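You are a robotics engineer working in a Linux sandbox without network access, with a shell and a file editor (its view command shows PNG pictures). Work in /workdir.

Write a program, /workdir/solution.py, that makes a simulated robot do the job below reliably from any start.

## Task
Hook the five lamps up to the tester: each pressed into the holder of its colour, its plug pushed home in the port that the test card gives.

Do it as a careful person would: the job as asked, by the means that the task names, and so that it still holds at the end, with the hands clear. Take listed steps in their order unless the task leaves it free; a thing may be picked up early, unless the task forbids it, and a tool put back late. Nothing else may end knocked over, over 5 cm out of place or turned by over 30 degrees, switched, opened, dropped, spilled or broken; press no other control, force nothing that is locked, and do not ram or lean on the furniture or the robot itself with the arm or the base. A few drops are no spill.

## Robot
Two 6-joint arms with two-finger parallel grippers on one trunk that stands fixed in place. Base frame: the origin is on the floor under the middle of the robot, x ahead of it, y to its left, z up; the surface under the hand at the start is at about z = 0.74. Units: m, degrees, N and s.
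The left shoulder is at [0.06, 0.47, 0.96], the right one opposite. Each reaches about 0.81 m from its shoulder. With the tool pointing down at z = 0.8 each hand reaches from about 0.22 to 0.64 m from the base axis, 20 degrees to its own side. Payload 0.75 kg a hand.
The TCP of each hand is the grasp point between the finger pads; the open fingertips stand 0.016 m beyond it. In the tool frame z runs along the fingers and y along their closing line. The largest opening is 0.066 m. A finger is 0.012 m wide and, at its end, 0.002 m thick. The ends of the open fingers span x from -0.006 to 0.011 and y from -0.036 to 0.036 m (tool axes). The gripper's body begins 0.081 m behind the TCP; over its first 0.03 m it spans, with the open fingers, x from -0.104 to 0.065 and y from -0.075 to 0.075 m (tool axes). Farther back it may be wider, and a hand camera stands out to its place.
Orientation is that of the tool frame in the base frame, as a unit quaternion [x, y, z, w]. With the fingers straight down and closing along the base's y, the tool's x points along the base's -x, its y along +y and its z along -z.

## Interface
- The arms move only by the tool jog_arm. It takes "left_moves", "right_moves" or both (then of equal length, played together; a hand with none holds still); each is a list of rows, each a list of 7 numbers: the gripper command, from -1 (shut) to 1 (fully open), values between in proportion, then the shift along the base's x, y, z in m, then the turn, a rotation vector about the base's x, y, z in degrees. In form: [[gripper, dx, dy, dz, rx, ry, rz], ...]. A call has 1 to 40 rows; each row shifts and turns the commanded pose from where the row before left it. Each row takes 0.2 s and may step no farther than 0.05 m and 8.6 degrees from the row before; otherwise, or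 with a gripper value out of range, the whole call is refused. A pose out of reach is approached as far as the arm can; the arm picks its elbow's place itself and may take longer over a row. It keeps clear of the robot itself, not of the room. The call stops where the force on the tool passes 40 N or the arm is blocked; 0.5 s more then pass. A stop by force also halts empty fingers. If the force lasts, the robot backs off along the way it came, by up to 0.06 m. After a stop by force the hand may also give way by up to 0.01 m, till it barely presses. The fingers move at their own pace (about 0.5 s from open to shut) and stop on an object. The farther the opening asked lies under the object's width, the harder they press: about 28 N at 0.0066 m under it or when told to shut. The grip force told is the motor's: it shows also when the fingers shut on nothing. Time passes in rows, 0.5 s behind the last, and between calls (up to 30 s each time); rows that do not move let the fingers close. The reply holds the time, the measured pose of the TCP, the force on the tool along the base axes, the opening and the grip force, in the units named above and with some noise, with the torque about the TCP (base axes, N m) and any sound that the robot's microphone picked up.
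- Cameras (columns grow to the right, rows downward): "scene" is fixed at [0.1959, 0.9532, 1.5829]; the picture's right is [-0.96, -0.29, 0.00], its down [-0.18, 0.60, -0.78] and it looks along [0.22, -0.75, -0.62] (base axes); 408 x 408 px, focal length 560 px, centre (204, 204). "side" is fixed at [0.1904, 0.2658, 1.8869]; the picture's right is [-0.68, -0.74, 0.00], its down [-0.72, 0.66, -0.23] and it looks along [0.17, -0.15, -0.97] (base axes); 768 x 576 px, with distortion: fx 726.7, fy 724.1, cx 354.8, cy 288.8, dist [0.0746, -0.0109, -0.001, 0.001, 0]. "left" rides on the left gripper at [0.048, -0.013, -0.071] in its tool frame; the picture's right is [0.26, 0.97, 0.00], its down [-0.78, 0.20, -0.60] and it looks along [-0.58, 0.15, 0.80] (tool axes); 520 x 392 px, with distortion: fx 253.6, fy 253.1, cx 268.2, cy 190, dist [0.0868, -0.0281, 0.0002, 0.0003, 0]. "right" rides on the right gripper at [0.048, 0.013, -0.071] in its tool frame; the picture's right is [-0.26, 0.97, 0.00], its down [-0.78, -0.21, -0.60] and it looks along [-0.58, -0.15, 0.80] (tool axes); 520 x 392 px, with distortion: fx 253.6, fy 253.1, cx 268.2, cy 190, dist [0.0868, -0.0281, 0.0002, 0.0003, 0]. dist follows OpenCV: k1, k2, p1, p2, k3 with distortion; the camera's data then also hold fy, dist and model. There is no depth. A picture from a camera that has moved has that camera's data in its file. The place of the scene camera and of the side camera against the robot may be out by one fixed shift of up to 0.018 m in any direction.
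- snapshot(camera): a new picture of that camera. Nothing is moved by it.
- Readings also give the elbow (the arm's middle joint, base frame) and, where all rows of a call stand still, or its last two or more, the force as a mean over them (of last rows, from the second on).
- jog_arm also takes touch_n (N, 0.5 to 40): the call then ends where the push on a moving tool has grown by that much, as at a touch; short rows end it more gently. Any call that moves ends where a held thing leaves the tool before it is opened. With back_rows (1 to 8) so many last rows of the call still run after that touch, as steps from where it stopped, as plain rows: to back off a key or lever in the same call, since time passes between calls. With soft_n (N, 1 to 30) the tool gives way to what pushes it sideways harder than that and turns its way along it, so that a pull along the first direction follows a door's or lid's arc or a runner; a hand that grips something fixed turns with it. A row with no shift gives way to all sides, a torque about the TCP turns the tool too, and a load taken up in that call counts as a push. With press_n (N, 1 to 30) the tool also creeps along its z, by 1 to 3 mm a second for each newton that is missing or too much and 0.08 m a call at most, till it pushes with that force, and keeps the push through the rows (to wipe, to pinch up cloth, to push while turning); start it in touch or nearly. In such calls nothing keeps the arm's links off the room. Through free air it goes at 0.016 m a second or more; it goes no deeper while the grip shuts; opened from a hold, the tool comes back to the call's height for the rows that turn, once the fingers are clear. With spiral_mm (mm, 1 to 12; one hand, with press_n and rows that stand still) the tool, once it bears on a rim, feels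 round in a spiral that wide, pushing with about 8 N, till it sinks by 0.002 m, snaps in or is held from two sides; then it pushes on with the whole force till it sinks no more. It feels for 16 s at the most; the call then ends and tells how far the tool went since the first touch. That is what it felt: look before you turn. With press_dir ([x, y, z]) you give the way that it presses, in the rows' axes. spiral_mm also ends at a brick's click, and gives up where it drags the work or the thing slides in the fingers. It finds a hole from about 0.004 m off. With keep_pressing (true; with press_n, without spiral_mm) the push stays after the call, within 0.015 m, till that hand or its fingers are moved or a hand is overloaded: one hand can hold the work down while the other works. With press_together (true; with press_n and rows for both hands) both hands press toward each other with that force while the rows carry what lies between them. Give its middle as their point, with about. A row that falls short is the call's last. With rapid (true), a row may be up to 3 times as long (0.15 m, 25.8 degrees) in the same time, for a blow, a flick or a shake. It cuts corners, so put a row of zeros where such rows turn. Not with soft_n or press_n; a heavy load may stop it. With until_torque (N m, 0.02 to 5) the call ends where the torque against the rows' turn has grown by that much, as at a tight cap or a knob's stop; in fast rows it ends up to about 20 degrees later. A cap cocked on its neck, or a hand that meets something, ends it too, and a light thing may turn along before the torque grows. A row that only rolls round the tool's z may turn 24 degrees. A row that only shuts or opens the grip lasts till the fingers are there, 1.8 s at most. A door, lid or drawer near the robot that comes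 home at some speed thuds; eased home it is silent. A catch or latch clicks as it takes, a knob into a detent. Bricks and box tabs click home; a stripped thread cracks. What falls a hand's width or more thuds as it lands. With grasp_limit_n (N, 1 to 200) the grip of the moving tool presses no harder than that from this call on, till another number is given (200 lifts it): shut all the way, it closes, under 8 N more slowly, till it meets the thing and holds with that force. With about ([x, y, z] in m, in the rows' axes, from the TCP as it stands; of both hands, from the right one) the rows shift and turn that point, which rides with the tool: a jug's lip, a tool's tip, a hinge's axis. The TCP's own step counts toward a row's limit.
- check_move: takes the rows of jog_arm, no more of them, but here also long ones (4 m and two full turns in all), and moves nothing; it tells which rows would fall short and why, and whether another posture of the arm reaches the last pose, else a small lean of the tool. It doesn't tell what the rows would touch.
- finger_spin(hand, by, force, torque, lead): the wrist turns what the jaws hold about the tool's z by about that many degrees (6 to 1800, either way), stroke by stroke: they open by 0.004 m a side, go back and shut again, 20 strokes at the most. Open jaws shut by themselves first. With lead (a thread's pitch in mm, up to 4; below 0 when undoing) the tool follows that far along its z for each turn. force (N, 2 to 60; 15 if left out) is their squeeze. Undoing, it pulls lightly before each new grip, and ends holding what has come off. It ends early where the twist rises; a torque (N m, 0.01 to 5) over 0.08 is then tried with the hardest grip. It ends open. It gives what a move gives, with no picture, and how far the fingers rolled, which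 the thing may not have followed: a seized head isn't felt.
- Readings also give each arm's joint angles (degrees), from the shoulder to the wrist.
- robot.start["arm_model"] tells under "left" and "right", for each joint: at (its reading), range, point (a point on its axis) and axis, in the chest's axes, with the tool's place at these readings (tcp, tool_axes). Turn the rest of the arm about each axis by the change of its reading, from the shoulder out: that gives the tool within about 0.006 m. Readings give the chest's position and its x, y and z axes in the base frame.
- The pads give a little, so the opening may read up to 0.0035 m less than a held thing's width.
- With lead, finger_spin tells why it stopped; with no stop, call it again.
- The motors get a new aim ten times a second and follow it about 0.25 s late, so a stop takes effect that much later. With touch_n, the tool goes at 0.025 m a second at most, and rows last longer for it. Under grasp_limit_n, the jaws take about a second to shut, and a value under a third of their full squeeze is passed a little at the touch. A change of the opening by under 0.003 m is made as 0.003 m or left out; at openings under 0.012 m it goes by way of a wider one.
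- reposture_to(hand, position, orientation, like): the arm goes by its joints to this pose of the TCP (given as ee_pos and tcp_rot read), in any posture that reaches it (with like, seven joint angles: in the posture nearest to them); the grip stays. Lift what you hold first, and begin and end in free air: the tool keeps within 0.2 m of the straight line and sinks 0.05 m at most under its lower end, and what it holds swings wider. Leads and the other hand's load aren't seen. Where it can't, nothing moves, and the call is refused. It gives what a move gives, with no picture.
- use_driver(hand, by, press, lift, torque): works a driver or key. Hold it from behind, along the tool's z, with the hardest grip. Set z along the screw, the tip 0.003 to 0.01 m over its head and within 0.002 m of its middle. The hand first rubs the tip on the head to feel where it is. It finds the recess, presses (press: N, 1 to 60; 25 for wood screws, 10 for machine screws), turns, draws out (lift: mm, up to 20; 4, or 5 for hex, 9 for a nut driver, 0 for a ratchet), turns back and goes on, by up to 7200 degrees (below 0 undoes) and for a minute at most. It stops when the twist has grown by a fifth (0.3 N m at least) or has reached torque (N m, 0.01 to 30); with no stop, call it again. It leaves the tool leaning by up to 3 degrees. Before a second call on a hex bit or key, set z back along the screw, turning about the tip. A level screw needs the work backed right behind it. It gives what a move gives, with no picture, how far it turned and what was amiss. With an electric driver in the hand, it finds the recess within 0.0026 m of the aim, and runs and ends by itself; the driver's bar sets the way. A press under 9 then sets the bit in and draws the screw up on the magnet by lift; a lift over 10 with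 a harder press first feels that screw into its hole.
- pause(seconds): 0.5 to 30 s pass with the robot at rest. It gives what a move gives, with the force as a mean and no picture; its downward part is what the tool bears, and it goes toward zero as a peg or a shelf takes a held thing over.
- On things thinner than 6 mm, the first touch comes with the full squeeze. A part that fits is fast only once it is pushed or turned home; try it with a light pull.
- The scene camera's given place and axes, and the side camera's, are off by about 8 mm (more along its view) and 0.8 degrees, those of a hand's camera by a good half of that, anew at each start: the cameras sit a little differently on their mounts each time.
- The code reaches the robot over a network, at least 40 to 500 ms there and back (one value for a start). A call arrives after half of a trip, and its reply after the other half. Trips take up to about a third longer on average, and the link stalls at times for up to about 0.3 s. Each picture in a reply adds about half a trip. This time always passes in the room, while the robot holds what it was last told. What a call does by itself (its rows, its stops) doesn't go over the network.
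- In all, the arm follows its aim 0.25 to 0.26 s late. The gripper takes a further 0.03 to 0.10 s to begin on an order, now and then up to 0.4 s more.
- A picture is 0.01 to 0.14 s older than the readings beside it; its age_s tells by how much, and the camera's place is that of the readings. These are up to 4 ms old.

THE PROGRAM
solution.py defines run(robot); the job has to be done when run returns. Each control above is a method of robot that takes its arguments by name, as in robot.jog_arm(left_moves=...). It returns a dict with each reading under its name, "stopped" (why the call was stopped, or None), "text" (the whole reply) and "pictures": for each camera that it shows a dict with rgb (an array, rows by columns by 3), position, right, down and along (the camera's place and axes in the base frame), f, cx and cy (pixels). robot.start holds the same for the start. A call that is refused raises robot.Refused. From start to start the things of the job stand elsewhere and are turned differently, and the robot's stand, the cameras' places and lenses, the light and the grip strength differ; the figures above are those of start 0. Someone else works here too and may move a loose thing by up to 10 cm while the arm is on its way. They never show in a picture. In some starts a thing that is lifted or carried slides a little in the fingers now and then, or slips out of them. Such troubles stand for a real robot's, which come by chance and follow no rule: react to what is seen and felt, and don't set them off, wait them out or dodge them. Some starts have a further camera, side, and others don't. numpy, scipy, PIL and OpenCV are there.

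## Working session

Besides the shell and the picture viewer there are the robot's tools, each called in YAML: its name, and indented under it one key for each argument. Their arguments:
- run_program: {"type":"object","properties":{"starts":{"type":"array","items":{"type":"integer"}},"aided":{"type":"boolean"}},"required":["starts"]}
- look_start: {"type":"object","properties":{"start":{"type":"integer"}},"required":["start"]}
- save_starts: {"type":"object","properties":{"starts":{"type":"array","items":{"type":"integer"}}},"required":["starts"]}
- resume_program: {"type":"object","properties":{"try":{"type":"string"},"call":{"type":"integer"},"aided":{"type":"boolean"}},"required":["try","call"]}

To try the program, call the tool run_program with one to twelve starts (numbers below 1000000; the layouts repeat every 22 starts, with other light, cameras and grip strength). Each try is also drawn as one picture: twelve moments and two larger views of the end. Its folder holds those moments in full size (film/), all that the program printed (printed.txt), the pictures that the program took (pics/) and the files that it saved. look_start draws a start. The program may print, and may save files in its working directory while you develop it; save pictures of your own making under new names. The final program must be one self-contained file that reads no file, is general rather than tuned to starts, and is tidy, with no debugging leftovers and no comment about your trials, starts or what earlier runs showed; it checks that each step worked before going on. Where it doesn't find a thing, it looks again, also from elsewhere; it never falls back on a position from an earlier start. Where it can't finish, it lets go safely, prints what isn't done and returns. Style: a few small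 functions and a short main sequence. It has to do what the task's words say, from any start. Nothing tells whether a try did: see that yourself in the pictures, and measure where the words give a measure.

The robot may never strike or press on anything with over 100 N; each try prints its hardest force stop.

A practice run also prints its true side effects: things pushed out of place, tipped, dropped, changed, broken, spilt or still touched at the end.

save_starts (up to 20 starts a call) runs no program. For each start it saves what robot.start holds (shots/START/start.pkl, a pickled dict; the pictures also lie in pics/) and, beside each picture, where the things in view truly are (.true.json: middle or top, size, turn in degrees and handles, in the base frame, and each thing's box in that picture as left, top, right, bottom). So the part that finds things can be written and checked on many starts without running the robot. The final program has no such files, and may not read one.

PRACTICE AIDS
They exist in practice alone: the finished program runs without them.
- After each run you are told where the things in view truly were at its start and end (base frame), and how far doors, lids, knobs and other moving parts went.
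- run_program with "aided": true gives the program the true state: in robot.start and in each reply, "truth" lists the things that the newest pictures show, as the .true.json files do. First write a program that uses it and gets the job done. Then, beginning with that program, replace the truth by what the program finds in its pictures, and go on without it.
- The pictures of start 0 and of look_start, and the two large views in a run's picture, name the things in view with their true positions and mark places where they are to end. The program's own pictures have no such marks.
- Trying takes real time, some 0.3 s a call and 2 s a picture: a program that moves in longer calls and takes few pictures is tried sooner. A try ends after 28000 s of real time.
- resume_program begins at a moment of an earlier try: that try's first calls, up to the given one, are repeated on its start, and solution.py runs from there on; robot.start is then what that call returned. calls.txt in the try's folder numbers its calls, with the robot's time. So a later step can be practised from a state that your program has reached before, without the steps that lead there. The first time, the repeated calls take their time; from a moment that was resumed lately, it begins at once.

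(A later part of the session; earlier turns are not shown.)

```bash
cd /workdir/w; cat p4_job.py
```

```text
# ---------------------------------------------------------------- planning

CHEST_FRONT, CHEST_TOP, TIP_RADIUS = 0.192, 0.843, 0.0025
BODY = pose(), [CHEST_FRONT, 0.6, CHEST_TOP]
ROUND_TESTER = np.array([[3, 0], [-6, 0], [-8, 4], [4, 10], [9, -10], [-3, 2], [-4, -12], [-15, 4], [13, 0], [-4, 12]]) / 100
AREA = list(grid([0.25, 0.37, 0.49, 0.61], np.arange(-0.45, 0.46, 0.15)).reshape(-1, 2))


def hand_points(opening):
    """Points along the gripper's outermost edges, in the tool's frame."""
    y = opening / 2
    edges = [([-0.004, y + 0.001, 0.017], [-0.028, y + 0.008, -0.06]), ([0.01, y + 0.002, 0.017], [0.02, y + 0.026, -0.03]),
             ([0.02, y + 0.026, -0.03], [0.02, 0.078, -0.075]), ([0.02, 0.078, -0.075], [-0.035, 0.078, -0.075]),
             ([-0.035, 0.078, -0.075], [-0.11, 0.02, -0.075]), ([0.03, 0.015, -0.055], [0.07, 0.025, -0.07]), ([0.07, 0.025, -0.07], [0.045, 0.03, -0.2]),
             ([-0.02, 0.078, -0.12], [-0.03, 0.045, -0.23])]
    half = np.vstack([np.linspace(a, b, 6) for a, b in edges])
    return np.vstack([half, half * [1, -1, 1]])


def clearance(tools, opening, boxes):
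    """For each tool pose, the least distance from the hand to the boxes (pose of the middle, half sizes) and from its body to the table."""
    hand = hand_points(opening)
    points = hand @ tools[:, :3, :3].swapaxes(1, 2) + tools[:, None, :3, 3]
    beyond = np.array([abs(place(inv(M), points)) - half for M, half in boxes])
    over_table = points[:, hand[:, 2] < -0.05, 2].min(1) - TABLE - 0.012
    return np.minimum((norm(np.maximum(beyond, 0), axis=3) + np.minimum(beyond.max(3), 0)).min((0, 2)), over_table)


def crowding(room, scale):
    return np.exp(np.minimum(-room / scale, 5))


def in_socket(goal):
    return goal[2, 3] > -0.04


def tip(thing, arm, socket):
    """Where the round tip of a held thing's pin is, in a socket's frame."""
    return place(inv(socket) @ arm.pose @ arm.held, (thing.PIN - TIP_RADIUS) * X) + TIP_RADIUS * X


def poised(thing, distance, slant):
    """The pose, in a socket's frame, of a thing whose tip stands this far before it."""
    return pose(-(distance + TIP_RADIUS) * X) @ turn('Y', slant) @ pose((TIP_RADIUS - thing.PIN) * X)


class Move:
    """One hand's way of taking a thing to a goal in the tester's frame: the angle of its grip, its roll at either end,
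    the skew by which the closing fingers turn a thing that lies, and the slant at which the pin meets the socket."""

    def __init__(self, cost, arm, goal, angle, skew, pick_roll, put_roll):
        self.cost, self.arm, self.goal, self.angle, self.skew = cost, arm, goal, angle, skew
        self.pick_roll, self.put_roll, self.slant = turn('X', pick_roll), turn('X', put_roll), 0

    def grip(self, thing):
        return thing.swivel(thing.PLUMB, self.skew) @ self.pick_roll @ thing.grip(self.angle, not upright(thing.pose))


class Job:
    ROLLS = np.arange(-180, 180, 10)

    def __init__(self, robot):
        self.arms = left, right = Arm(robot, 'left'), Arm(robot, 'right')
        left.other, right.other = right, left
        self.lamps, self.plugs = ({colour: kind(colour) for colour in PAINT} for kind in (Lamp, Plug))
        self.things = [*self.lamps.values(), *self.plugs.values()]
        self.tester = self.colours = self.racks = self.front = None
        self.booked = []

    def obstacles(self, but=None):
        """The robot's body, the tester, the lamps and the plugs in its ports, as boxes."""
        boxes = [BODY]
        if self.tester is not None:
            boxes.append((self.tester @ pose(-0.0275 * Z), [0.055, 0.13, 0.0275]))
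        standing = [thing for thing in self.things if thing.pose is not None and (isinstance(thing, Lamp) or thing.seat is not None)]
        return boxes + [thing.box(thing.pose) for thing in standing if thing is not but]

    def effort(self, arm, tools, opening, thing=None, margin=0.012):
        """The cost of each tool pose, from the arm's posture and from what is near the hand."""
        busy = [] if arm.other.held is None else arm.other.boxes()
        return arm.strain(tools) + crowding(clearance(tools, opening, self.obstacles(thing) + busy), margin)

    def grip_costs(self, arm, thing, M, lying):
        """The cost of holding the thing at pose M, or a little farther from the shoulder, for each of its grips and each roll about its axis."""
        tools = M @ np.array([turn('X', roll) for roll in self.ROLLS]) @ np.array([thing.grip(angle, lying) for angle in thing.ANGLES])[:, None]
        costs = (tools[..., 2, 1] / (0.25 if M[2, 3] < TABLE + 0.018 else 0.7)) ** 2 + 100 * (tools[..., 2, 2] > -0.45)
        costs[costs > 6] = 100
        tools, outward = tools[costs < 100], pose(0.012 * unit((M[:3, 3] - arm.shoulder) * [1, 1, 0]))
        booked = [thing.box(self.tester @ seat) for seat in self.booked if apart(self.tester @ seat, M) > 0.01]
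        room = np.minimum(clearance(tools, thing.WIDTH + 0.018, self.obstacles(thing) + booked), clearance(tools @ back(0.06), 0.03, [BODY]))
        costs[costs < 100] += arm.strain(outward @ tools) + 0.5 * arm.strain(tools @ back(0.09)) + 0.6 * crowding(room, 0.004)
        return costs

    def best_move(self, thing, start, goal, arms=None):
        """The easiest way for one hand to take the thing from a pose to a goal. A lamp's lead should end up towards the robot,
        a plug's push should not have too long a lever on the shoulder, and a lamp that fell among other things is taken from straight above."""
        angles, end, moves = np.array(list(thing.ANGLES)), self.tester @ goal, []
        loose = not upright(start) and start[2, 3] < RACK_TOP + thing.WIDTH and (thing.seat is None or start is not thing.pose)
        liking = np.minimum(list(thing.ANGLES.values()), 50 if in_socket(goal) else 0.3)
        if loose and isinstance(thing, Lamp):
            liking += 7 * min(self.cramped(start), 1) ** 2 * abs(np.sin(np.radians(angles)))
        first, last = self.ROLLS[:, None], self.ROLLS
        twist = upright(start) * (first / 60) ** 4 + upright(goal) * (((last - first) / 70) ** 2 + (last / 110) ** 2 + (last / 75) ** 4)
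        corners = isinstance(thing, Plug) * 0.3 * (((first + 45) % 90 - 45) / 10) ** 2
        for arm in arms or self.arms:
            lever = in_socket(goal) * abs(np.cross(end[:3, 3] - arm.shoulder, end[:3, 0])[2])
            failed = sum(0.5 * (abs(move.angle - angles) < alike) for move in thing.failures[-4:] if move.arm is arm for alike in (8, 60))
            put = self.grip_costs(arm, thing, end, not upright(start)) + (liking + failed)[:, None] + crowding(0.62 - lever, 0.05)
            for skew in (0, -13, 13, -26, 26) if loose else (0,):
                pick = self.grip_costs(arm, thing, start @ thing.swivel(thing.PLUMB, skew), not upright(start)) + (skew / 45) ** 2
                cost = pick[:, :, None] + put[:, None] + twist + corners
                a, i, j = np.unravel_index(cost.argmin(), cost.shape)
                moves.append(Move(cost.min(), arm, goal, angles[a], skew, self.ROLLS[i], self.ROLLS[j]))
        return min(moves, key=lambda move: move.cost)

    def by_way_of(self, thing, stop):
        """The first of two moves that take a thing home with a stop on the way, at the cost of both."""
        move = self.best_move(thing, thing.pose, stop)
        move.cost += 1 + self.best_move(thing, self.tester @ stop, thing.home).cost
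        if not in_socket(stop):
            move.cost += 0.5 + upright(thing.pose) + self.unfit(thing, self.tester @ stop)
        return move

    def free_holders(self, thing):
        taken = [lamp.seat for lamp in self.lamps.values() if lamp.seat is not None]
        return [holder(k) for k in range(5) if isinstance(thing, Lamp) and all(apart(holder(k), seat) > 0.01 for seat in taken)]

    def table_stops(self, thing):
        """The best places on the table to put a thing down for another grip."""
        spots = [pose([x, y, thing.WIDTH / 2 - 0.055]) for x, y in grid([-0.13, -0.18, -0.22], np.arange(-0.21, 0.22, 0.07)).reshape(-1, 2)]
        spots.sort(key=lambda spot: self.unfit(thing, self.tester @ spot) + 3 * abs((self.tester @ spot)[1, 3]))
        return [spot @ turn('Z', yaw) for spot in spots[:7] for yaw in (-50, 0, 50)]

    def plan(self, thing):
        moves = [self.best_move(thing, thing.pose, thing.home)]
        for stops, worth_it in ((self.free_holders, 2), (self.table_stops, 3 + upright(thing.pose))):
            if min(move.cost for move in moves) > worth_it and not thing.at_home():
                moves += [self.by_way_of(thing, stop) for stop in stops(thing)]
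        return min(moves, key=lambda move: move.cost)

    def covers(self, colour, M):
        """How likely the loop of this colour's lead, once it is hooked up, hangs over a loose thing at pose M."""
        if M is None:
            return 0.5
        x, y, _ = place(inv(self.tester) @ M, Plug.STATION * X)
        ends = sorted(things[colour].home[1, 3] for things in (self.lamps, self.plugs))
        return ramp(x, -0.23, -0.16) * ramp(abs(y - np.clip(y, *ends)), 0.09, 0.035)

    def cramped(self, M):
        """The cost of lying by the racks, or farther out than anything lay at first, where other things may stand or the table may end."""
        x, y, _ = M[:3, 3]
        room = [2 * (x - self.front), norm(self.racks - [x, y], axis=1).min() - 0.06, y + 0.025 - self.racks[:, 1].min(), self.racks[:, 1].max() + 0.025 - y]
        return crowding(np.array(room), 0.02).sum()

    def unfit(self, thing, M):
        """The cost of a loose thing lying at pose M: among the hooked-up leads, by a loose plug, beyond its lead's reach, or cramped."""
        buried = max((self.covers(colour, M) for colour, plug in self.plugs.items() if plug.seat is not None), default=0)
        far = isinstance(thing, Plug) * crowding(LEAD - apart(self.tester @ self.lamps[thing.colour].home, M), 0.012)
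        near = sum(crowding(apart(plug.pose, M) - 0.02, 0.02) for plug in self.plugs.values() if plug is not thing and plug.pose is not None)
        return 4 * buried + near + far + self.cramped(M)

    def order(self):
        """The order of the colours that leaves a free holder for each hand-over and buries no loose plug under a lead."""
        homes, costs = {colour: k for k, colour in enumerate(self.colours)}, {}
        self.booked = [holder(k) for k in range(5)]
        for (colour, lamp), k in itertools.product(self.lamps.items(), range(5)):
            costs[colour, k] = 0 if lamp.pose is None else (self.best_move(lamp, lamp.pose, lamp.home) if k == homes[colour] else self.by_way_of(lamp, holder(k))).cost
        self.booked = []

        def cost(order):
            moves = sum(min(costs[colour, homes[later]] for later in order[i:]) for i, colour in enumerate(order))
            return moves + 1.5 * sum(self.covers(earlier, self.plugs[later].pose) for earlier, later in itertools.combinations(order, 2))
        return min(itertools.permutations(self.colours), key=cost)

    # ------------------------------------------------------------ looking

    def use(self, arm):
        """Sends idle hands other than this one out of the way."""
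        for other in self.arms:
            if other is not arm and other.held is None and apart(other.pose, other.rest) > 0.05:
                other.travel(other.rest, 0.03)
        return arm

    def perch(self, spot, offset, arms, plumb=1.0):
        """The easiest way for a hand to stand at an offset (in its own axes) from a spot: the cost, the hand and its pose."""
        leans = grid(np.arange(-75, 76, 15), np.arange(0, 51, 10)).reshape(-1, 2)
        tools = np.array([pose(spot) @ leaning(*lean) @ pose(offset) for lean in leans])
        sights = tools[:, :3, :3] @ (arms[0].mount[:3, 3] + offset)
        past_body = spot[0] + sights[:, 0] / sights[:, 2] * (CHEST_TOP - spot[2]) - CHEST_FRONT
        liking = plumb * norm((leans - [0, 12]) / [60, 35], axis=1) ** 2 + crowding(past_body - 0.008, 0.01)
        arm, costs = min(((arm, self.effort(arm, tools, 0.066) + liking) for arm in arms), key=lambda item: item[1].min())
        return costs.min(), arm, tools[costs.argmin()]

    def hover(self, spot, offset, arms):
        _, arm, tool = self.perch(spot, offset, arms)
        if arm.held is None:
            arm.grip = 1.0
        self.use(arm).travel(tool, 0.03)
        return arm

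    def overlook(self, spot, arms=None, distance=0.18):
        return self.hover(spot, [0.04, 0, -distance], arms or self.arms).look()

    def see_tester(self, view, doubt, least=0.55):
        """Measures the tester anew, and with it what sits in it; tells whether it shows."""
        model = tester_model(self.colours, [ball for thing in self.things for ball in thing.balls()])

        def attempt(guess, doubt):
            M, share = fit(view, model, guess, [doubt] * 3 + [doubt / 3] * 3, least)
            return (M, share) if M is None or abs(M[2, 3] - TESTER_TOP) < 0.04 and M[2, 2] > 0.975 else (None, 0)
        M, share = attempt(self.tester, doubt)
        for seek in (lambda: swing_tester(view, self.tester, self.colours), lambda: spot_tester(view, self.colours)[0]):
            guess = seek() if share < 0.65 else None
            if guess is not None:
                M, share = max((M, share), attempt(guess, 8.5), key=lambda item: item[1])
        if M is not None:
            self.tester = M
            for thing in self.things:
                thing.pose = thing.pose if thing.seat is None else M @ thing.seat
        return M is not None

    def find_tester(self, arms=None):
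        """Looks from one place after another till the tester's discs show past the fingers."""
        middle = np.array([0.5, -0.03, TESTER_TOP]) if self.tester is None else self.tester[:3, 3]
        for shift in np.r_[ROUND_TESTER, ROUND_TESTER - 0.035]:
            view = self.overlook(middle + [*shift, 0], arms, 0.22)
            guess, colours = spot_tester(view, self.colours)
            if guess is not None:
                self.tester, self.colours = guess, colours
                if self.see_tester(view, 7):
                    return view
        raise Setback('the tester was not found')

    def read_card(self):
        """The port (from 0) for each colour. The fingers hide part of the card, so its two columns are read from different places."""
        colours = digits = None
        for ahead, side in itertools.product((0.12, 0.07, 0.17), (-0.13, 0.13, -0.2, 0.2, -0.06, 0.06)):
            if (digits if side < 0 else colours) is None:
                view = self.overlook(self.tester[:3, 3] + [ahead, side, 0], distance=0.22)
                faces = [card_face(view, self.tester, yaw) for yaw in (0, -10, 10, -20, 20)]
                sure, reading = max((read_digits(*face) for face in faces), key=lambda item: item[0])
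                digits = digits or (reading if sure > 0.45 else None)
                colours = colours or next(filter(None, (read_dots(*face) for face in faces)), None)
< truncated lines 246-459 >
.... The readings' error changes
        on the way down, so the pin and the socket are measured again until the hand has all but got there."""
        arm = move.arm
        self.carry(thing, move)
        self.reconsider(thing, move)
        for shift in (0.008 * Z - 0.08 * X, 0.008 * Z) if thing.pinched else (0.03 * Z,):    # coming in low draws a curled lead out
            arm.go(pose(shift) @ self.aim(thing, move, 0.012), 0.015)
        run_up = arm.run_up((self.tester @ move.goal)[:3, 0], 0.006)
        for doubt in (6, 4, 2.5, 2.5, 2.5):
            if not self.see_both(thing, arm, doubt) and doubt < 6:
                raise Setback('the tester does not show from near by')
            lookout = self.aim(thing, move, 0.006)
            step = gap(arm.pose, lookout)
            if norm(step[:3]) < 0.005 and norm(step[3:]) < np.radians(3):
                break
            if arm.strain(lookout[None])[0] > 5:
                raise Setback('the socket is out of reach')
            arm.land(lookout, run_up, 0.003)
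        socket = self.tester @ move.goal
        for _ in range(4):
            miss = np.r_[-0.002, beside] - tip(thing, arm, socket)
            if norm(miss * [0.5, 1, 1]) > 0.001:
                arm.step(socket[:3, :3] @ miss * (1 if norm(miss) > 0.0015 else 0.7), run_up)

    def straighten(self, thing, move):
        """Swings a slanting lamp back in the fingers: while its pin stands on the tester, the hand shifts till it slants the other way."""
        arm, socket = move.arm, self.tester @ move.goal @ move.put_roll
        for _ in range(4):
            self.see_held(arm.look(), thing, arm)
            if tip(thing, arm, socket)[0] > thing.ENTERED:
                break
            swing = arm.pose @ arm.held - socket @ turn('Y', -10 * np.sign(move.slant))
            arm.jog(split(0.025 * swing[:3, 0] * [1, 1, 0], 0.003))

    def poke(self, thing, move):
        """Moves the pin on gently and tells whether it has entered the socket."""
        arm, socket = move.arm, self.tester @ move.goal
        arm.jog(split(0.008 * socket[:3, 0], 0.003))
        arm.bear(4.5 * socket[:3, 0])
        if move.slant:
            self.straighten(thing, move)
        x, y, z = tip(thing, arm, socket)
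        return x - 0.5 * np.hypot(y, z) > thing.ENTERED

    def hold_down(self, arm, y):
        """Sets a hand's shut fingertips on the tester's top, as near to the line y as it can, and bears down."""
        before = self.tester
        if not self.see_tester(self.overlook(place(self.tester, [0, y / 2 + arm.shoulder[1] / 8, 0]), [arm]), 9):
            raise Setback('the other hand does not see the tester')
        busy = [(self.tester @ inv(before) @ M, half) for M, half in arm.other.boxes()]
        spots = grid([-0.035, 0.035], np.arange(-0.108, 0.11, 0.024), [0]).reshape(-1, 3)
        outward = heading(place(self.tester, y * Y) - arm.shoulder)
        leans = [leaning(outward + yaw, tilt) @ turn('Z', roll) @ back(0.017) for yaw, tilt, roll in grid([-35, -18, 0, 18, 35], [25, 42, 55], [-95, -70, -35, 0, 35, 70, 95]).reshape(-1, 3)]
        tools = np.array([pose(spot + 0.012 * Z) @ leans for spot in place(self.tester, spots)]).reshape(-1, 4, 4)
        costs = arm.strain(tools) + crowding(clearance(tools, 0, self.obstacles()), 0.005) + crowding(clearance(tools, 0, busy) - 0.012, 0.008)
        choice = np.argmin(costs + 100 * (costs > 5) + np.repeat(abs(spots[:, 1] - y) * (8 + 200 * abs(y)) + 0.2 * (spots[:, 0] < 0), len(leans)))
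        if costs[choice] > 5:
            raise Setback('the other hand cannot reach the tester')
        arm.grip = -1.0
        arm.travel(pose(0.03 * Z) @ tools[choice])
        if arm.land(tools[choice], arm.run_up(-Z, 0.006), 0.004) < 0.016:
            arm.bear(-7 * Z, -0.012 * Z)
            for _ in range(3):
                if norm(arm.force) < 27:
                    arm.bear(arm.push - min((32 - norm(arm.force)) / 1.5, 6) * Z)

    @contextlib.contextmanager
    def steadied(self, arm, y):
        """The tester would slide under a plug's push, so this hand holds it down meanwhile."""
        tester = self.tester
        with contextlib.suppress(Setback):
            self.hold_down(arm, y)
        self.tester = tester
        yield
        with contextlib.suppress(Setback):
            arm.bear(0 * Z, 0.03 * Z)
            arm.travel(arm.rest, 0.03)

    def press_home(self, thing, arm):
        """Pushes harder step by step, with a wiggle against the friction, till the thing snaps in or the hand has gone too far for that."""
        socket, start, aimed = self.tester @ thing.home, arm.pose, 0
        along, across, _ = socket[:3, :3].T
        deepest = max(1.3 * thing.PIN, tip(thing, arm, socket)[0] + 0.005)
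        wiggle = np.outer([1, 1, -1, -1, -1, -1, 1, 1], min(0.00125, 5 / arm.stiffness(across)) * across)
        with contextlib.nullcontext() if arm.snapped or upright(thing.home) else self.steadied(arm.other, thing.home[1, 3]), contextlib.suppress(Setback):
            for step in range(11):
                if arm.snapped or tip(thing, arm, socket)[0] > deepest:
                    break
                gone = np.clip(gap(start, arm.pose)[:3] @ along, aimed, thing.PIN / 2.5)
                more = np.clip((36 - norm(arm.force)) / 3, 0, 2.3) * (norm(arm.push) < 25)
                arm.bear(arm.push + more * unit(along - 0.25 * Z), (gone - aimed) * along, wiggle if step > 1 else ())
                aimed = gone
            arm.bear(0 * X, 0.005 * upright(thing.home) * along)
        thing.snapped = thing.done = arm.snapped

    def let_go(self, arm):
        arm.held = None
        if arm.push.any():
            arm.bear(0 * X)
        if arm.grip == -1:
            arm.set_opening(arm.opening + 0.016)
        arm.jog(split(gap(arm.pose, arm.pose @ back(0.06)), 0.015))

    def set_down(self, thing, arm, stops):
        """Lays the thing down near the best of some stops, where the table is bare and it can be taken again, as flat as the grip allows."""
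        def best(places, costs=0):
            pitches = np.arange(0, 91, 15)
            rests = [pose(max((thing.PIN - thing.STATION) * np.sin(np.radians(pitch)) - thing.WIDTH / 2, 0) * Z) @ thing.swivel('YX', pitch, roll)
                     for roll in (0, 180) for pitch in pitches]
            tools = places[:, None] @ rests @ inv(arm.held)
            efforts = self.effort(arm, tools.reshape(-1, 4, 4), arm.opening, thing, 0.005).reshape(len(places), -1) + np.tile(pitches, 2) / 60
            costs += efforts.min(1) + [self.unfit(thing, M) for M in places]
            i = min(np.argsort(costs)[:10], key=lambda i: costs[i] + self.best_move(thing, places[i], thing.home).cost / 2)
            return places[i], tools[i, efforts[i].argmin()]
        stop = inv(self.tester) @ best(self.tester @ stops)[0]
        view = self.overlook(place(self.tester, stop[:3, 3]), [arm], 0.15)
        self.see_tester(view, 9)
        shifts = grid(np.arange(-0.04, 0.041, 0.02), np.arange(-0.06, 0.061, 0.02), [0]).reshape(-1, 3)
        places = np.array([self.tester @ pose(shift) @ stop for shift in shifts])
        around = grid(*2 * [np.linspace(-0.027, 0.027, 19)], [0]).reshape(-1, 3)
        M, tool = best(places, 6 * view.at(view.marks(), (places @ pose(thing.MIDDLE))[:, None, :3, 3] + around).mean(1) + norm(shifts, axis=1) / 0.15)
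        arm.travel(pose(0.03 * Z) @ tool)
        arm.land(pose(0.005 * Z) @ tool, arm.run_up(-Z, 0.006), 0.003)
        thing.pose = pointing(M[:3, 3], M[:3, 0])

    def insert(self, thing, move):
        """Puts the pin into a socket, and presses it home if that is the thing's own and the grip is good for that.
        A pin tends to stray away from the shoulder, so after a miss it is aimed a little beside the socket."""
        arm = move.arm
        aims = np.array([[0, 0], [0.8, -0.3], [-1, -0.5], [1.8, -0.5], [0.3, 1.3]]) + [ramp(move.angle, 120, 145), thing.BEST_AIM]
        for beside in 0.001 * aims * [np.sign(arm.shoulder[1]), 1]:
            arm.snapped = entered = False
            with contextlib.suppress(Setback):
                self.line_up(thing, move, beside)
                entered = self.poke(thing, move)
            if arm.opening < 0.006:
                raise Setback(f'the {thing.name} slipped out of the fingers')
            if entered:
                thing.seat = move.goal @ move.put_roll @ (inv(move.pick_roll) if upright(move.goal) else np.eye(4))
                if thing.at_home() and (arm.snapped or move.angle < 140 and not move.slant):
                    self.press_home(thing, arm)
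                if thing.done or not thing.at_home() or self.see_both(thing, arm, 4) and tip(thing, arm, self.tester @ thing.home)[0] > thing.PIN / 2:
                    thing.pose = self.tester @ thing.seat
                    return
            thing.unseat()
            arm.bear(0 * X, -0.03 * (self.tester @ move.goal)[:3, 0])
        raise Setback(f'the {thing.name} did not go into its socket')

    def advance(self, thing, move):
        """Takes the gripped thing to the move's goal. What stays well out of its socket under a second push may rest on a lead,
        and is put in anew. What was only suspected of having popped out, and doesn't snap again, has been home all along."""
        arm, again, suspect = move.arm, thing.at_home(), thing.suspect
        arm.snapped = thing.suspect = False
        if again:
            self.press_home(thing, arm)
            if thing.done or thing.proud < (0.003 if suspect or isinstance(thing, Plug) else 0.0016):
                arm.snapped |= suspect
                return
        self.lift(thing, arm)
        if isinstance(thing, Lamp) and move.goal is thing.home:
            thing.pinched |= again
            self.lay_out(thing, arm)
        if in_socket(move.goal):
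            self.insert(thing, move)
        else:
            self.set_down(thing, arm, [move.goal])

    def recover(self, thing):
        """After a setback, sets down what is still held loose and takes the hands away."""
        for arm in self.arms:
            if arm.held is not None and thing.seat is None:
                M = arm.pose @ arm.held
                thing.pose = pose([*M[:2, 3], TABLE])
                with contextlib.suppress(Setback):
                    if arm.opening > 0.006:
                        arm.bear(0 * X, -0.025 * M[:3, 0])
                        self.set_down(thing, arm, self.table_stops(thing))
            with contextlib.suppress(Setback):
                if arm.held is not None or arm.pose[2, 3] < CLEAR - 0.07:
                    self.let_go(arm)

    def mount(self, thing, setbacks=8):
        """Takes a thing home, in as many moves as that needs, unless it meets this many setbacks."""
        lost = isinstance(thing, Plug) or thing.pose is None or thing.handled
        for _ in range(8):
            move = None
            try:
                if thing.done or not setbacks or self.arms[0].time > PATIENCE or lost and not self.find(thing) or thing.done:
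                    return
                move = self.plan(thing)
                move = self.approach(thing, move)
                self.pick(thing, move)
                self.advance(thing, move)
                self.let_go(move.arm)
                thing.suspect = thing.done and not move.arm.snapped
                thing.snapped = thing.done = thing.at_home() and move.arm.snapped
                lost = False
            except Setback as setback:
                print(f'{setback}; trying again')
                self.recover(thing)
                lost, setbacks = True, setbacks - 1
            if move and (lost or thing.at_home()):
                thing.failures.append(move)

    def fish_out(self, lamp, plug):
        """Takes the plug of a fallen lamp that no hand gets at, lifts the lamp out by the lead and lays both down in the open."""
        lamp.pose, lamp.handled, lamp.failures = None, True, []
        for _ in range(3):
            try:
                if lamp.pose is None and self.find(plug):
                    stops = self.table_stops(plug)
                    move = self.approach(plug, min((self.best_move(plug, plug.pose, stop) for stop in stops), key=lambda move: move.cost))
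                    plug.failures.append(move)
                    self.pick(plug, move)
                    self.lift(plug, move.arm)
                    self.dangle(move.arm, lamp, pointing((self.tester @ self.table_stops(lamp)[0])[:3, 3], -np.sign(move.arm.shoulder[1]) * Y))
                    self.set_down(plug, move.arm, [stop for stop in stops if 0.1 < apart(self.tester @ stop, lamp.pose) < 0.27] or stops)
                    self.let_go(move.arm)
                    plug.failures = []
                return
            except Setback as setback:
                print(f'{setback}; trying again')
                self.recover(plug)

    def hook_up(self, lamp, plug):
        self.mount(lamp, 4)
        fallen = lamp.handled if lamp.pose is None else not upright(lamp.pose)
        if fallen and self.arms[0].time < PATIENCE:
            self.fish_out(lamp, plug)
        self.mount(lamp, 4)
        if lamp.done:
            self.mount(plug)

    def check(self):
        """Takes back the mark 'done' from each thing that doesn't show at home from any of several places,
        and, if more were heard to pop out, from those that stand out the farthest."""
        doubted = [thing for thing in self.things if thing.done]
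        for spot in ([-0.07, 0.06, 0], [-0.07, -0.06, 0], [-0.11, 0, 0], [-0.02, 0.12, 0], [-0.02, -0.12, 0]):
            if doubted:
                view = self.overlook(place(self.tester, spot), distance=0.15)
                if not self.see_tester(view, 9):
                    view = self.find_tester()
                doubted = [thing for thing in doubted if not (self.see_seated(view, thing) and thing.done)]
        for thing in doubted:
            thing.done = False
        for thing in sorted((thing for thing in self.things if thing.done), key=lambda thing: thing.proud - 0.002 * len(thing.failures))[self.arms[0].snaps:]:
            thing.done, thing.snapped, thing.suspect = False, False, True


def run(robot):
    job = Job(robot)
    try:
        job.find_tester()
        ports = job.read_card()
        for k, colour in enumerate(job.colours):
            job.lamps[colour].home, job.plugs[colour].home = holder(k), port(ports[colour])
        job.survey()
        order = job.order()
        for _ in range(5):
            for colour in order:
                job.hook_up(job.lamps[colour], job.plugs[colour])
            job.check()
            if all(thing.done for thing in job.things):
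                break
    except Setback as setback:
        print(setback)
    with contextlib.suppress(Setback):
        job.use(None)
    missing = [thing.name for thing in job.things if not thing.done]
    print('Not done: ' + ', '.join(missing) if missing else 'All five lamps are hooked up.')
```

```bash
cd /workdir/w; sed -n 246,462p p4_job.py
```

```text
        if not (colours and digits):
            raise Setback('the test card could not be read')
        return dict(zip(colours, digits))

    def see_seated(self, view, thing):
        """Tells whether the thing shows in its socket, and notes whether it is all the way home there."""
        seat = self.tester @ thing.seat
        M, merit = thing.measure(view, seat, [4, 1.5, 1.5, 4, 4, 4])
        if merit > 0.65:
            thing.pose, thing.proud = M, -(inv(seat) @ M)[0, 3]
            thing.done = thing.snapped and abs(thing.proud) < 0.004
        return merit > 0.65

    def may_lie(self, thing, view, spots, level, reach):
        """Which of some spots at one level the thing can be at."""
        x, y, _ = place(inv(self.tester), spots).T
        ok = (norm(spots - view.eye, axis=1) < 0.4) & (((abs(x) < 0.065) & (abs(y) < 0.14)) == (level > TESTER_TOP))
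        ok &= (level > RACK_TOP) | (x < 0.08) | (abs(y) > 0.15)
        lamp = self.lamps[thing.colour]
        if thing is not lamp and lamp.pose is not None:
            ok &= (x < 0.08) & (norm(spots - lamp.pose[:3, 3], axis=1) < LEAD + 0.05)
        for other in (lamp, thing):
            if other.seat is not None or other is not thing and other.pose is not None:
                ok &= norm(np.cross(unit(spots - view.eye), place(other.pose, other.MIDDLE) - view.eye), axis=1) > 1.2 * other.WIDTH
        return ok if thing.pose is None else ok & (norm(spots - thing.pose[:3, 3], axis=1) < reach)

    def sight(self, view, thing, sure, reach=1.0):
        """Looks for a thing in a picture: in its socket, if it has one, or else within reach of where it was."""
        if thing.seat is not None and self.see_seated(view, thing):
            return True
        last, found = thing.pose, []
        guesses = thing.candidates(view, lambda spots, level: self.may_lie(thing, view, spots, level, reach))
        if last is not None:
            unturned = [pose(place(M, thing.MIDDLE), last[:3, :3]) @ pose(-thing.MIDDLE) for M in guesses if upright(M) == upright(last)]
            if upright(last):
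                guesses = [M for M in guesses if not upright(M)] + unturned
            elif reach < 1 and thing.seat is None:
                guesses += [M for M in unturned if apart(M, last) < 0.04] or [last]
        for guess in guesses:
            M, merit = thing.measure(view, guess, [5, 5, 5, 1, 3, 3] if upright(guess) else [4, 4, 5, 4, 4, 8])
            unlikely = isinstance(thing, Lamp) and not (upright(guess) or thing.handled) or thing.seat is not None
            unlikely |= thing.elusive and thing.colour == 'white' and merit < 0.72
            found.append((merit - 0.2 * unlikely - (0.25 * apart(guess, last) / reach if last is not None else 0), M))
        merit, M = max(found, key=lambda item: item[0], default=(0, None))
        if merit > sure:
            thing.pose = M
            thing.unseat()
        return merit > sure

    def see_held(self, view, thing, arm):
        """Measures how the thing sits in the fingers, where it may have slid or tipped. A plug may be held by its edges."""
        fits, roll = [], 45 * (arm.opening > thing.WIDTH + 0.001)
        for angle in (0, -14, 14, -28, 28):
            guess = arm.pose @ arm.held @ thing.swivel('YX', angle, roll)
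            M, share = fit(view, thing.model, guess, [3, 1.4, 1.4, 10, 4, 4] if roll else [3, 0.4, 2, 1, 5, 1], 0.42)
            fits.append((M, 0 if M is None else share - abs(angle) / 400))
            if share > 0.7:
                break
        M, _ = max(fits, key=lambda item: item[1])
        if M is None:
            raise Setback(f'the {thing.name} does not show in the fingers')
        slip = inv(arm.pose @ arm.held) @ M
        arm.held = arm.held @ pointing(slip[:3, 3], slip[:3, 0])
        middle, half = thing.box(M)
        view.hide(place(middle, half * list(itertools.product((-1, 1), repeat=3))))

    def survey(self):
        """Looks over the table until each lamp has shown, and where the plugs lie."""
        x, y, _ = self.tester[:3, 3]
        first = [[x + 0.02, y - 0.27], *([max(x - 0.2, 0.27), y + side] for side in (-0.16, 0, 0.18)), [x + 0.02, y + 0.3]]
        for i, spot in enumerate(first + sorted(AREA, key=lambda spot: norm([spot[0] - x, abs(spot[1] - y) / 2 - 0.14]))):
            if i >= len(first) and all(lamp.pose is not None for lamp in self.lamps.values()):
                break
            view = self.overlook([*spot, TABLE + 0.02], distance=0.22)
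            for thing in self.things:
                if thing.pose is None:
                    self.sight(view, thing, 0.95)
        self.racks = np.array([lamp.pose[:2, 3] for lamp in self.lamps.values() if lamp.pose is not None] + [[x, y - 0.15], [x, y + 0.15]])
        self.front = max(min([plug.pose[0, 3] for plug in self.plugs.values() if plug.pose is not None] + [x - 0.18]), 0.245)

    def find(self, thing):
        """Looks for a thing where it should be, then farther and farther away and with less and less demand; tells whether it showed."""
        lamp = self.lamps[thing.colour]
        expected = self.tester[:2, 3] - [0.2, 0] if thing.pose is None else thing.pose[:2, 3]
        if thing is not lamp and lamp.pose is not None:
            way = expected - lamp.pose[:2, 3]
            expected = lamp.pose[:2, 3] + unit(way) * min(norm(way), LEAD - 0.06)
        for sure, count in ((0.92, 3), (0.8, 9), (0.65, 18)):
            for spot in [expected] + sorted(AREA, key=lambda spot: norm(spot - expected))[:count]:
                view = self.overlook([*spot, TABLE + 0.02])
                self.see_tester(view, 9)
                if self.sight(view, thing, sure):
                    return True
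            thing.elusive = True
        return False

    # ------------------------------------------------------------ handling

    def approach(self, thing, move):
        """Brings a hand to where it can take the thing, and plans anew on what it sees from there."""
        for attempt in range(5):
            if move.cost > 12:
                raise Setback(f'no hand can get at the {thing.name}')
            arm = self.use(move.arm)
            arm.grip = (thing.WIDTH + (0.016, 0.01, 0.022)[len(thing.failures) % 3] + abs(move.skew) / 5000) / 0.033 - 1
            arm.travel(thing.pose @ move.grip(thing) @ back(0.09))
            view = arm.look()
            self.see_tester(view, 7)
            if not self.sight(view, thing, 0.55, 0.15):
                raise Setback(f'the {thing.name} is not where it was')
            for lamp in self.lamps.values():
                if lamp is not thing and lamp.seat is None and lamp.pose is not None and apart(lamp.pose, thing.pose) < 0.15:
                    self.sight(view, lamp, 0.85, 0.15)
            if attempt < 3:
                move = self.best_move(thing, thing.pose, move.goal, [arm])
                move = self.plan(thing) if move.cost > 2.5 + 2 * attempt else move
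            lookout = thing.pose @ move.grip(thing) @ back(0.09)
            if move.arm is arm and apart(arm.pose, lookout) < 0.045 + 0.01 * attempt and arm.swing_to(lookout) < 35:
                return move
        raise Setback(f'the {thing.name} could not be made out')

    def pick(self, thing, move):
        arm, grip = move.arm, move.grip(thing)
        run_up = arm.run_up((thing.pose @ grip)[:3, 2], 0.014)
        arm.land(thing.pose @ grip @ back(0.033), run_up, 0.006)
        M, share = thing.locate(arm.look(), thing.pose, [4, 4, 4, 1, 2, 2] if upright(thing.pose) else [4, 4, 4, 2, 2, 5])
        if M is None or isinstance(thing, Lamp) and share < 0.7:
            raise Setback(f'the {thing.name} does not show from near by')
        M = M @ turn('X', 180 * (M[:3, 1] @ thing.pose[:3, 1] < 0))    # the grip was planned for this way up
        thing.pose, thing.handled = M, True
        if arm.land(M @ grip, run_up, 0.0018) > 0.009:
            raise Setback(f'the fingers did not get round the {thing.name}')
        arm.set_opening(0)
        if not thing.WIDTH - 0.004 < arm.opening < thing.WIDEST:
            raise Setback(f'the {thing.name} was not gripped')
        aligned = thing.swivel(thing.PLUMB, move.skew) @ move.pick_roll
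        grip = inv(aligned) @ grip
        grip[[0, 2], 3] = (inv(M @ aligned) @ arm.pose)[[0, 2], 3]
        arm.held = inv(grip)

    def lift(self, thing, arm):
        """Draws the thing out of its socket or off the table."""
        with self.steadied(arm.other, thing.seat[1, 3]) if thing.snapped else contextlib.nullcontext():
            arm.jog(split(-0.045 * thing.pose[:3, 0] if upright(thing.pose) or thing.seat is not None else 0.045 * Z, 0.008))
        thing.unseat()

    def aloft(self, arm, M, lower=0):
        """The easiest way for a hand to hold one end of a lead so that the other hangs over pose M."""
        return self.perch([*M[:2, 3], ALOFT - lower], -0.04 * X, [arm], 0.2)

    def dangle(self, arm, end, M):
        """Lifts the held end of a lead till its other end hangs free, sets that down at pose M and draws the lead straight, so that it lies flat."""
        arm.travel(self.aloft(arm, (arm.pose + (M if end.pose is None else end.pose)) / 2, -0.05 * isinstance(end, Lamp))[2], 0.03)
        for drawn, lower in ((0, 0), (0, 0.06), (0.15, 0.11), (0.25, 0.205)):
            arm.travel(self.aloft(arm, M @ pose(-drawn * X), lower)[2], 0.03)
        end.pose = M

    def lay_out(self, lamp, arm):
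        """If a held lamp's plug would end up in a bad place, takes it by the lead to a better one, where it points away from the holder.
        A lead that was pinched under its lamp is laid out towards the front."""
        plug, home = self.plugs[lamp.colour], (self.tester @ lamp.home)[:2, 3]

        def trailing(way, length):
            return pointing([*home + length * unit(way[:2]), TABLE + 0.006], np.r_[unit(way[:2]), 0])

        def onward(M):
            return np.mean([min(self.best_move(plug, M @ plug.swivel('Z', yaw), plug.home).cost, 5) for yaw in (-20, 20)])
        if plug.seat is not None:
            return
        places = [trailing((self.tester @ turn('Z', yaw))[:3, 0], length) for yaw in range(108, 253, 8) for length in (TRAIL, 0.26, 0.2)]
        costs = [self.unfit(plug, M) + self.aloft(arm, M)[0] + 5 * (TRAIL - norm(M[:2, 3] - home)) + 8 * lamp.pinched * (M[:3, 0] @ self.tester[:3, 1]) ** 4
                 for M in places]
        cost, M = min(((costs[i] + onward(places[i]), places[i]) for i in np.argsort(costs)[:20]), key=lambda item: item[0])
        if plug.pose is not None and norm(plug.pose[:2, 3] - home) > TRAIL - 0.03:
            plug.pose = trailing(plug.pose[:2, 3] - home, TRAIL)
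        if lamp.pinched or plug.pose is None or self.unfit(plug, plug.pose) + onward(plug.pose) > cost + 0.3:
            self.dangle(arm, plug, M)

    def aim(self, thing, move, distance):
        """The tool's pose that has the pin this far before its socket."""
        return self.tester @ move.goal @ move.put_roll @ poised(thing, distance, move.slant) @ inv(move.arm.held)

    def see_both(self, thing, arm, doubt):
        """Measures the held thing and the tester in one picture; tells whether the tester shows."""
        view = arm.look()
        self.see_held(view, thing, arm)
        return self.see_tester(view, doubt, 0.4)

    def carry(self, thing, move):
        """Carries the thing to a place from which the hand can see all of the tester."""
        arm, attitude = move.arm, (move.goal @ move.put_roll @ thing.grip(move.angle, False))[:3, :3]
        for _ in range(3):
            arm.travel(self.tester @ pose([-0.015, move.goal[1, 3], 0], attitude) @ back(0.12))
            before = self.tester
            if not self.see_both(thing, arm, 8):
                self.find_tester([arm])
            elif apart(before, self.tester) < 0.035:
                return
        raise Setback('the tester could not be made out')

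    def reconsider(self, thing, move):
        """Suits the roll at the socket to the way the thing sits in the fingers. A lamp may also go in at a slant, or to another holder."""
        slants = range(-24, 25, 8) if upright(move.goal) else [0]
        options = list(itertools.product([move.goal] + self.free_holders(thing), range(-60, 61, 10), slants))
        tools = np.array([self.tester @ goal @ move.put_roll @ turn('X', roll) @ poised(thing, 0.012, slant) for goal, roll, slant in options]) @ inv(move.arm.held)
        costs = self.effort(move.arm, tools, thing.WIDTH, thing, 0.004) + crowding(-tools[:, 2, 2] - 0.45, 0.06)
        costs += [(roll / 30) ** 2 + 3 * (goal is not move.goal) + np.sqrt(abs(slant)) / 2.5 for goal, roll, slant in options]
        if costs.min() > 8:
            raise Setback(f'the {thing.name} sits askew in the fingers')
        move.goal, roll, move.slant = options[costs.argmin()]
        move.put_roll = move.put_roll @ turn('X', roll)

    def line_up(self, thing, move, beside):
        """Brings the pin just before its socket, or as far beside that as asked. The readings' error changes
        on the way down, so the pin and the socket are measured again until the hand has all but got there."""
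        arm = move.arm
        self.carry(thing, move)
```

```bash
cd /workdir/w; cat dev.py; cat fishtest.py; ls ../runs/064_start503 ../runs/052_start243; sed -n 335,365p ../runs/064_start503/calls.txt | cut -c1-200
```

```text
"""dev harness: logs steps, saves looks with overlays and resumable states"""
import sys, os, pickle, time, traceback, builtins
sys.path.insert(0,'/workdir/w')
import core
from core import *
np.set_printoptions(precision=3,suppress=True,linewidth=200)
class Abort(BaseException): pass
MAXSET,MAXCALLS=12,850
class S: sets=0; calls=0; t=0.0; depth=0; n=0; truth={}; view=None; LOG=None; last=None
def say(*a):
    if S.LOG is None: S.LOG=open('log.txt','w')
    print(f'{S.calls:4d} {S.t:5.0f} '+' '*S.depth+' '.join(map(str,a)),file=S.LOG,flush=True)
def mm(g): return '['+' '.join(f'{v:.1f}' for v in np.r_[g[:3]*1000,np.degrees(g[3:])])+']'
def ps(M): return 'None' if M is None else f'({M[0,3]*1000:.0f},{M[1,3]*1000:.0f},{M[2,3]*1000:.0f} h{heading(M[:3,0]):.0f} e{np.degrees(np.arcsin(np.clip(M[2,0],-1,1))):.0f})'
def draw(view,model,M,im,z=1,bad=False):
    E,uv,n,seen=outline(view,model,M); off,st=nearest_edges(view,uv,n,E[:,9:],2)
    for p,s,o,t in zip(uv,seen,off,st):
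        if s: cv2.circle(im,tuple(np.clip((p+.5)*z-.5,-99,9999).round().astype(int).tolist()),1,(255,0,255) if bad else (0,255,0) if abs(o)<1.2 and t>5 else (0,0,255),-1)
class Spy:
    def __init__(s,r): s.r=r; s.start=r.start; s.Refused=r.Refused
    def __getattr__(s,k):
        f=getattr(s.r,k)
        def g(**kw):
            if S.sets>MAXSET or S.calls>MAXCALLS: raise Abort
            try: r=f(**kw)
            except s.Refused as e: say('   > REFUSED',k,str(e)[:400]); raise
            S.calls+=1; S.t=r.get('time',S.t); S.last=r
            if k=='snapshot': S.truth={t['name']:t for t in r.get('truth',[])}; S.pic=r['pictures'][kw['camera']]
            extra=[l for l in r['text'].split('\n') if not l.startswith(('left_','right_','chest','time','left j','right j','stops so far'))] if k!='snapshot' else []
            if extra: say('   >',' | '.join(extra)[:260])
            return r
        return g
def wrap(cls,name,pre=None,post=None):
    f=getattr(cls,name)
    def g(self,*a,**k):
        if pre: say(name,pre(self,*a,**k))
        S.depth+=1
        try: r=f(self,*a,**k)
        except Setback as e:
            if not hasattr(e,'told'): say('!! SETBACK',e,*([S.last['left_opening'],S.last['right_opening']] if 'gripped' in str(e) else [])); e.told=1; S.sets+=1
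            raise
        finally: S.depth-=1
        if post:
            t=post(self,r,*a,**k)
            if t: say(name,'->',t)
        return r
    setattr(cls,name,g)
def flush():
    if S.view is not None: cv2.imwrite(f'looks/{S.n:03d}.jpg',S.view.im,[1,92])
def install():
    os.makedirs('looks',exist_ok=True); core.print=lambda *a:say('PRINT',*a)
    look=Arm.look
    def look2(self):
        flush(); S.n+=1; S.view=None; v=look(self); S.view=v
        v.im=cv2.resize((255*(np.clip(S.pic['rgb']/255.*v.rgb.mean()/S.pic['rgb'].mean(),0,1))**.8).astype(np.uint8)[...,::-1],None,fx=2,fy=2,interpolation=cv2.INTER_CUBIC)
        pickle.dump(dict(pic=S.pic,camera=v.camera,tool=self.pose,opening=self.opening,truth=S.truth,side=self.side),open(f'looks/{S.n:03d}.pkl','wb'))
        say(f'#{S.n} look',self.side,(self.pose[:3,3]*1000).round(),np.degrees(self.joints).round()); return v
    Arm.look=look2
    fit0=core.fit
    def fit2(view,model,guess,sigma,least=0.5):
        M,share=fit0(view,model,guess,sigma,least)
        nm=getattr(getattr(model,'__self__',None),'name',model.__qualname__.split('_')[0])
        say('  fit',nm,f'{share:.2f}',ps(guess) if M is None else ps(M)+' d'+mm(gap(np.eye(4),inv(guess)@M)),'FAIL' if M is None else '')
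        if hasattr(view,'im'): draw(view,model,guess if M is None else M,view.im,2,M is None)
        S.fits=getattr(S,'fits',[]); S.fits.append((S.n,nm,guess,sigma,M,share))
        return M,share
    core.fit=fit2
    mv=lambda m:f'{m.arm.side} cost {m.cost:.2f} angle {m.angle} skew {getattr(m,"skew",0)} rolls {np.degrees(np.arctan2(m.pick_roll[2,1],m.pick_roll[1,1])):.0f},{np.degrees(np.arctan2(m.put_roll[2,1],m.put_roll[1,1])):.0f} goal {ps(m.goal)}'
    def state(job,thing,*x):
        if thing.done: return '(done) '+thing.name
        robots=[a.robot for a in job.arms]
        for a in job.arms: a.robot=None
        pickle.dump(job,open(f'state_{S.calls}.pkl','wb'))
        for a,r in zip(job.arms,robots): a.robot=r
        S.name=thing.name; return '=========== '+thing.name
    def tr(thing):
        t=S.truth.get(thing.colour+(' plate lamp' if isinstance(thing,Lamp) else ' lamp plug')); T=S.truth.get('lamp tester')
        if not t: return ''
        s=f" true {t['centre']} tilt {t.get('tilt')}"
        if T: s+=f" rel {(place(inv(pose(T['centre'])@turn('Z',(T['yaw']+180)%180-90)),t['centre'])*1000).round()}"
        return s
    wrap(Job,'mount',state)
    wrap(Job,'find_tester',lambda j,*a:'',lambda j,r,*a:ps(j.tester)+str(j.colours))
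    wrap(Job,'read_card',lambda j:'',lambda j,r:str({k:int(v) for k,v in r.items()}))
    wrap(Job,'survey',lambda j:'',lambda j,r:' '.join(t.name[0]+t.name[-4]+ps(t.pose) for t in j.things))
    wrap(Job,'order',None,lambda j,r,*a:str(r))
    wrap(Job,'find',lambda j,t:t.name,lambda j,r,t:(ps(t.pose) if r else 'NOT FOUND')+tr(t))
    wrap(Job,'plan',None,lambda j,r,*a:mv(r))
    wrap(Job,'approach',None,lambda j,r,*a:mv(r))
    def pk(j,r,t,m): S.held=m.arm.held; return f'opening {m.arm.opening} off {mm(gap(t.grip(m.angle,not upright(t.pose)),inv(m.arm.held)))}'
    wrap(Job,'pick',None,pk)
    wrap(Job,'see_held',None,lambda j,r,v,t,a:mm(gap(np.eye(4),inv(S.held)@a.held)))
    wrap(Job,'see_seated',None,lambda j,r,v,t:f'{t.name} {r and mm(gap(np.eye(4),inv(j.tester@t.seat)@t.pose))} {tr(t)}')
    wrap(Job,'check',lambda j:'',lambda j,r:str([t.name for t in j.things if not t.done]))
    wrap(Job,'fish_out',lambda j,*a:'',lambda j,r,l,p:ps(l.pose)+ps(p.pose)); wrap(Job,'recover',lambda j,*a:''); wrap(Job,'set_down',lambda j,*a:'',lambda j,r,t,*a:ps(t.pose))
    land0,step0=Arm.land,Arm.step
    def land(a,M,ru,w):
        tr=[f'({gap(a.pose,M)[2]*1000:.1f} {a.force[2]:.0f}N)']
        def step(b,*x):
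            try: step0(b,*x)
            finally: tr.append(f'({gap(a.pose,M)[2]*1000:.1f} {a.force[2]:.0f}N)')
        Arm.step=step
        try: return land0(a,M,ru,w)
        finally: Arm.step=step0; say(f'land -> off {mm(gap(a.pose,M))} z{M[2,3]*1000:.0f} w{w*1000:.1f} k{a.stiffness(Z)/1000:.1f}',*tr)
    Arm.land=land; wrap(Arm,'unwind',lambda a:np.degrees(a.joints).round(),lambda a,r:str(np.degrees(a.joints).round()))
    k0,h0,b0=Job.poke,Job.press_home,Arm.bear
    f=lambda t:'({:.1f} {:.1f} {:.1f})'.format(*t)
    def poke(job,t,m):
        a=m.arm; K=job.tester@m.goal; t0=tip(t,a,K)*1000; q=np.degrees(a.joints).round(); slip=gap(np.eye(4),inv(S.held)@a.held)
        r=k0(job,t,m); t1=tip(t,a,K)*1000
        S.pokes=getattr(S,'pokes',[]); S.pokes.append((S.calls,S.n,t.name,a.side,t0,t1,r,q))
        say('poke','in' if r else 'MISS',f(t0),f(t1),f'q{q[1]:.0f},{q[2]:.0f} slip {slip[0]*1000:.0f},{np.degrees(slip[4]):.0f}'); return r
    def press(job,t,a):
        K=job.tester@t.home; tr=[tip(t,a,K)*1000]; top=[0]; F=[]
        def bear(b,*x):
            try: b0(b,*x)
            finally:
                if b is a: tr.append(tip(t,a,K)*1000); F.append(norm(a.force)); top[0]=max(top[0],norm(x[0]))
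                else: say('brace',x[0][2],'F',b.force,'at',(place(inv(job.tester),b.pose[:3,3])*1000).round(),np.degrees(b.joints).round())
        Arm.bear=bear
        try: h0(job,t,a)
        finally: Arm.bear=b0
        say('push','SNAP' if a.snapped else 'FAIL',f'{top[0]:.1f}N',' '.join(f'{t[0]:.1f}' for t in tr[:-1]),f(tr[-2]) if len(tr)>1 else '','F',np.round(F[:-1]).astype(int))
    Job.poke,Job.press_home=poke,press
    l0=Job.lay_out
    def lay(j,t,a,*x):
        c=S.calls; l0(j,t,a,*x)
        say('laid' if S.calls>c else 'left',ps(j.plugs[t.colour].pose))
    Job.lay_out=lay
    r0=Job.reconsider
    def rec(j,t,m):
        g,r=m.goal,m.put_roll; r0(j,t,m)
        if g is not m.goal or abs(r-m.put_roll).max()>.01 or m.slant: say('reconsider',mv(m),'slant',m.slant)
    Job.reconsider=rec
    wrap(Job,'line_up'); wrap(Job,'insert'); wrap(Job,'advance')
    wrap(Job,'hold_down',lambda j,a,y:f'{a.side} y {y*1000:.0f}')
def main(robot,body=None):
    install(); t=time.process_time()
    try: (body or core.run)(Spy(robot))
    except Abort: say('ABORT')
    except Exception: say(traceback.format_exc()); print(traceback.format_exc()[-600:])
    flush(); pickle.dump(getattr(S,'fits',[]),open('fits.pkl','wb')); pickle.dump(getattr(S,'pokes',[]),open('pokes.pkl','wb')); say('cpu',round(time.process_time()-t))
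def resume(robot,path):
    job=pickle.load(open('/workdir/runs/'+path,'rb')); r=robot.pause(seconds=0.5)
    for a,b in zip(job.arms,job.arms[::-1]): a.robot=robot; a.note(r); a.other=b
    for t in job.things: t.failures=getattr(t,'failures',[]); t.proud=0; t.elusive=getattr(t,'elusive',False); t.suspect=False; t.pinched=getattr(t,"pinched",False)
    job.booked=[]
    for a in job.arms: a.snaps=sum(t.done for t in job.things)
    return job
import sys; sys.path.insert(0,'/workdir/w')
import dev, os, glob
from core import *
CASES={301:('059',1,'orange',[0.5,0.15]),302:('059',0,'white',[0.46,0.3]),320:('059',0,'white',[0.52,0]),306:('059',1,'green',None),11414:('054',369,'white',[0.46,0.33])}
def body(robot):
    s=int(os.getcwd().split('start')[-1]); run,k,c,at=CASES[s]
    n=k if k>9 else sorted(int(f.split('_')[-1][:-4]) for f in glob.glob(f'/workdir/runs/{run}_start{s}/state_*'))[k]
    job=dev.resume(robot,f'{run}_start{s}/state_{n}.pkl')
    t=job.lamps[c]; t.handled=True
    if at: t.pose=pose([*at,TABLE])
    else: t.seat=t.home; t.pose=job.tester@t.home
    if s in (320,11414): job.fish_out(t,job.plugs[c])
    job.hook_up(t,job.plugs[c]); dev.say('RESULT',t.done,job.plugs[c].done)
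    job.use(None)
def run(robot): dev.MAXCALLS=260; dev.main(robot,body)
../runs/052_start243:
calls.txt
film
film.png
fits.pkl
log.txt
looks
pics
pokes.pkl
printed.txt
solution.py
state_156.pkl
state_194.pkl
state_225.pkl
state_263.pkl
state_28.pkl
state_460.pkl
state_491.pkl
state_534.pkl
state_58.pkl
state_804.pkl
state_821.pkl
state_99.pkl

../runs/064_start503:
calls.txt
film
film.png
pics
printed.txt
solution.py
335 877.2 s jog_arm
336 880.1 s jog_arm
337 880.6 s snapshot
338 883.2 s jog_arm
339 883.6 s snapshot
340 886.6 s jog_arm
341 889.0 s jog_arm
342 891.3 s jog_arm
343 891.7 s snapshot
344 894.8 s jog_arm
345 896.4 s jog_arm
346 898.1 s jog_arm
347 899.4 s jog_arm
348 900.7 s jog_arm
349 903.6 s jog_arm
350 906.5 s jog_arm
351 909.4 s jog_arm
352 912.3 s jog_arm
353 915.2 s jog_arm
354 918.2 s jog_arm
355 922.1 s jog_arm
356 922.5 s snapshot
357 925.3 s jog_arm
358 927.0 s jog_arm
359 933.5 s jog_arm
360 939.8 s jog_arm
361 940.2 s snapshot
362 943.6 s jog_arm
363 946.1 s jog_arm
364 946.5 s snapshot
365 949.4 s jog_arm
```

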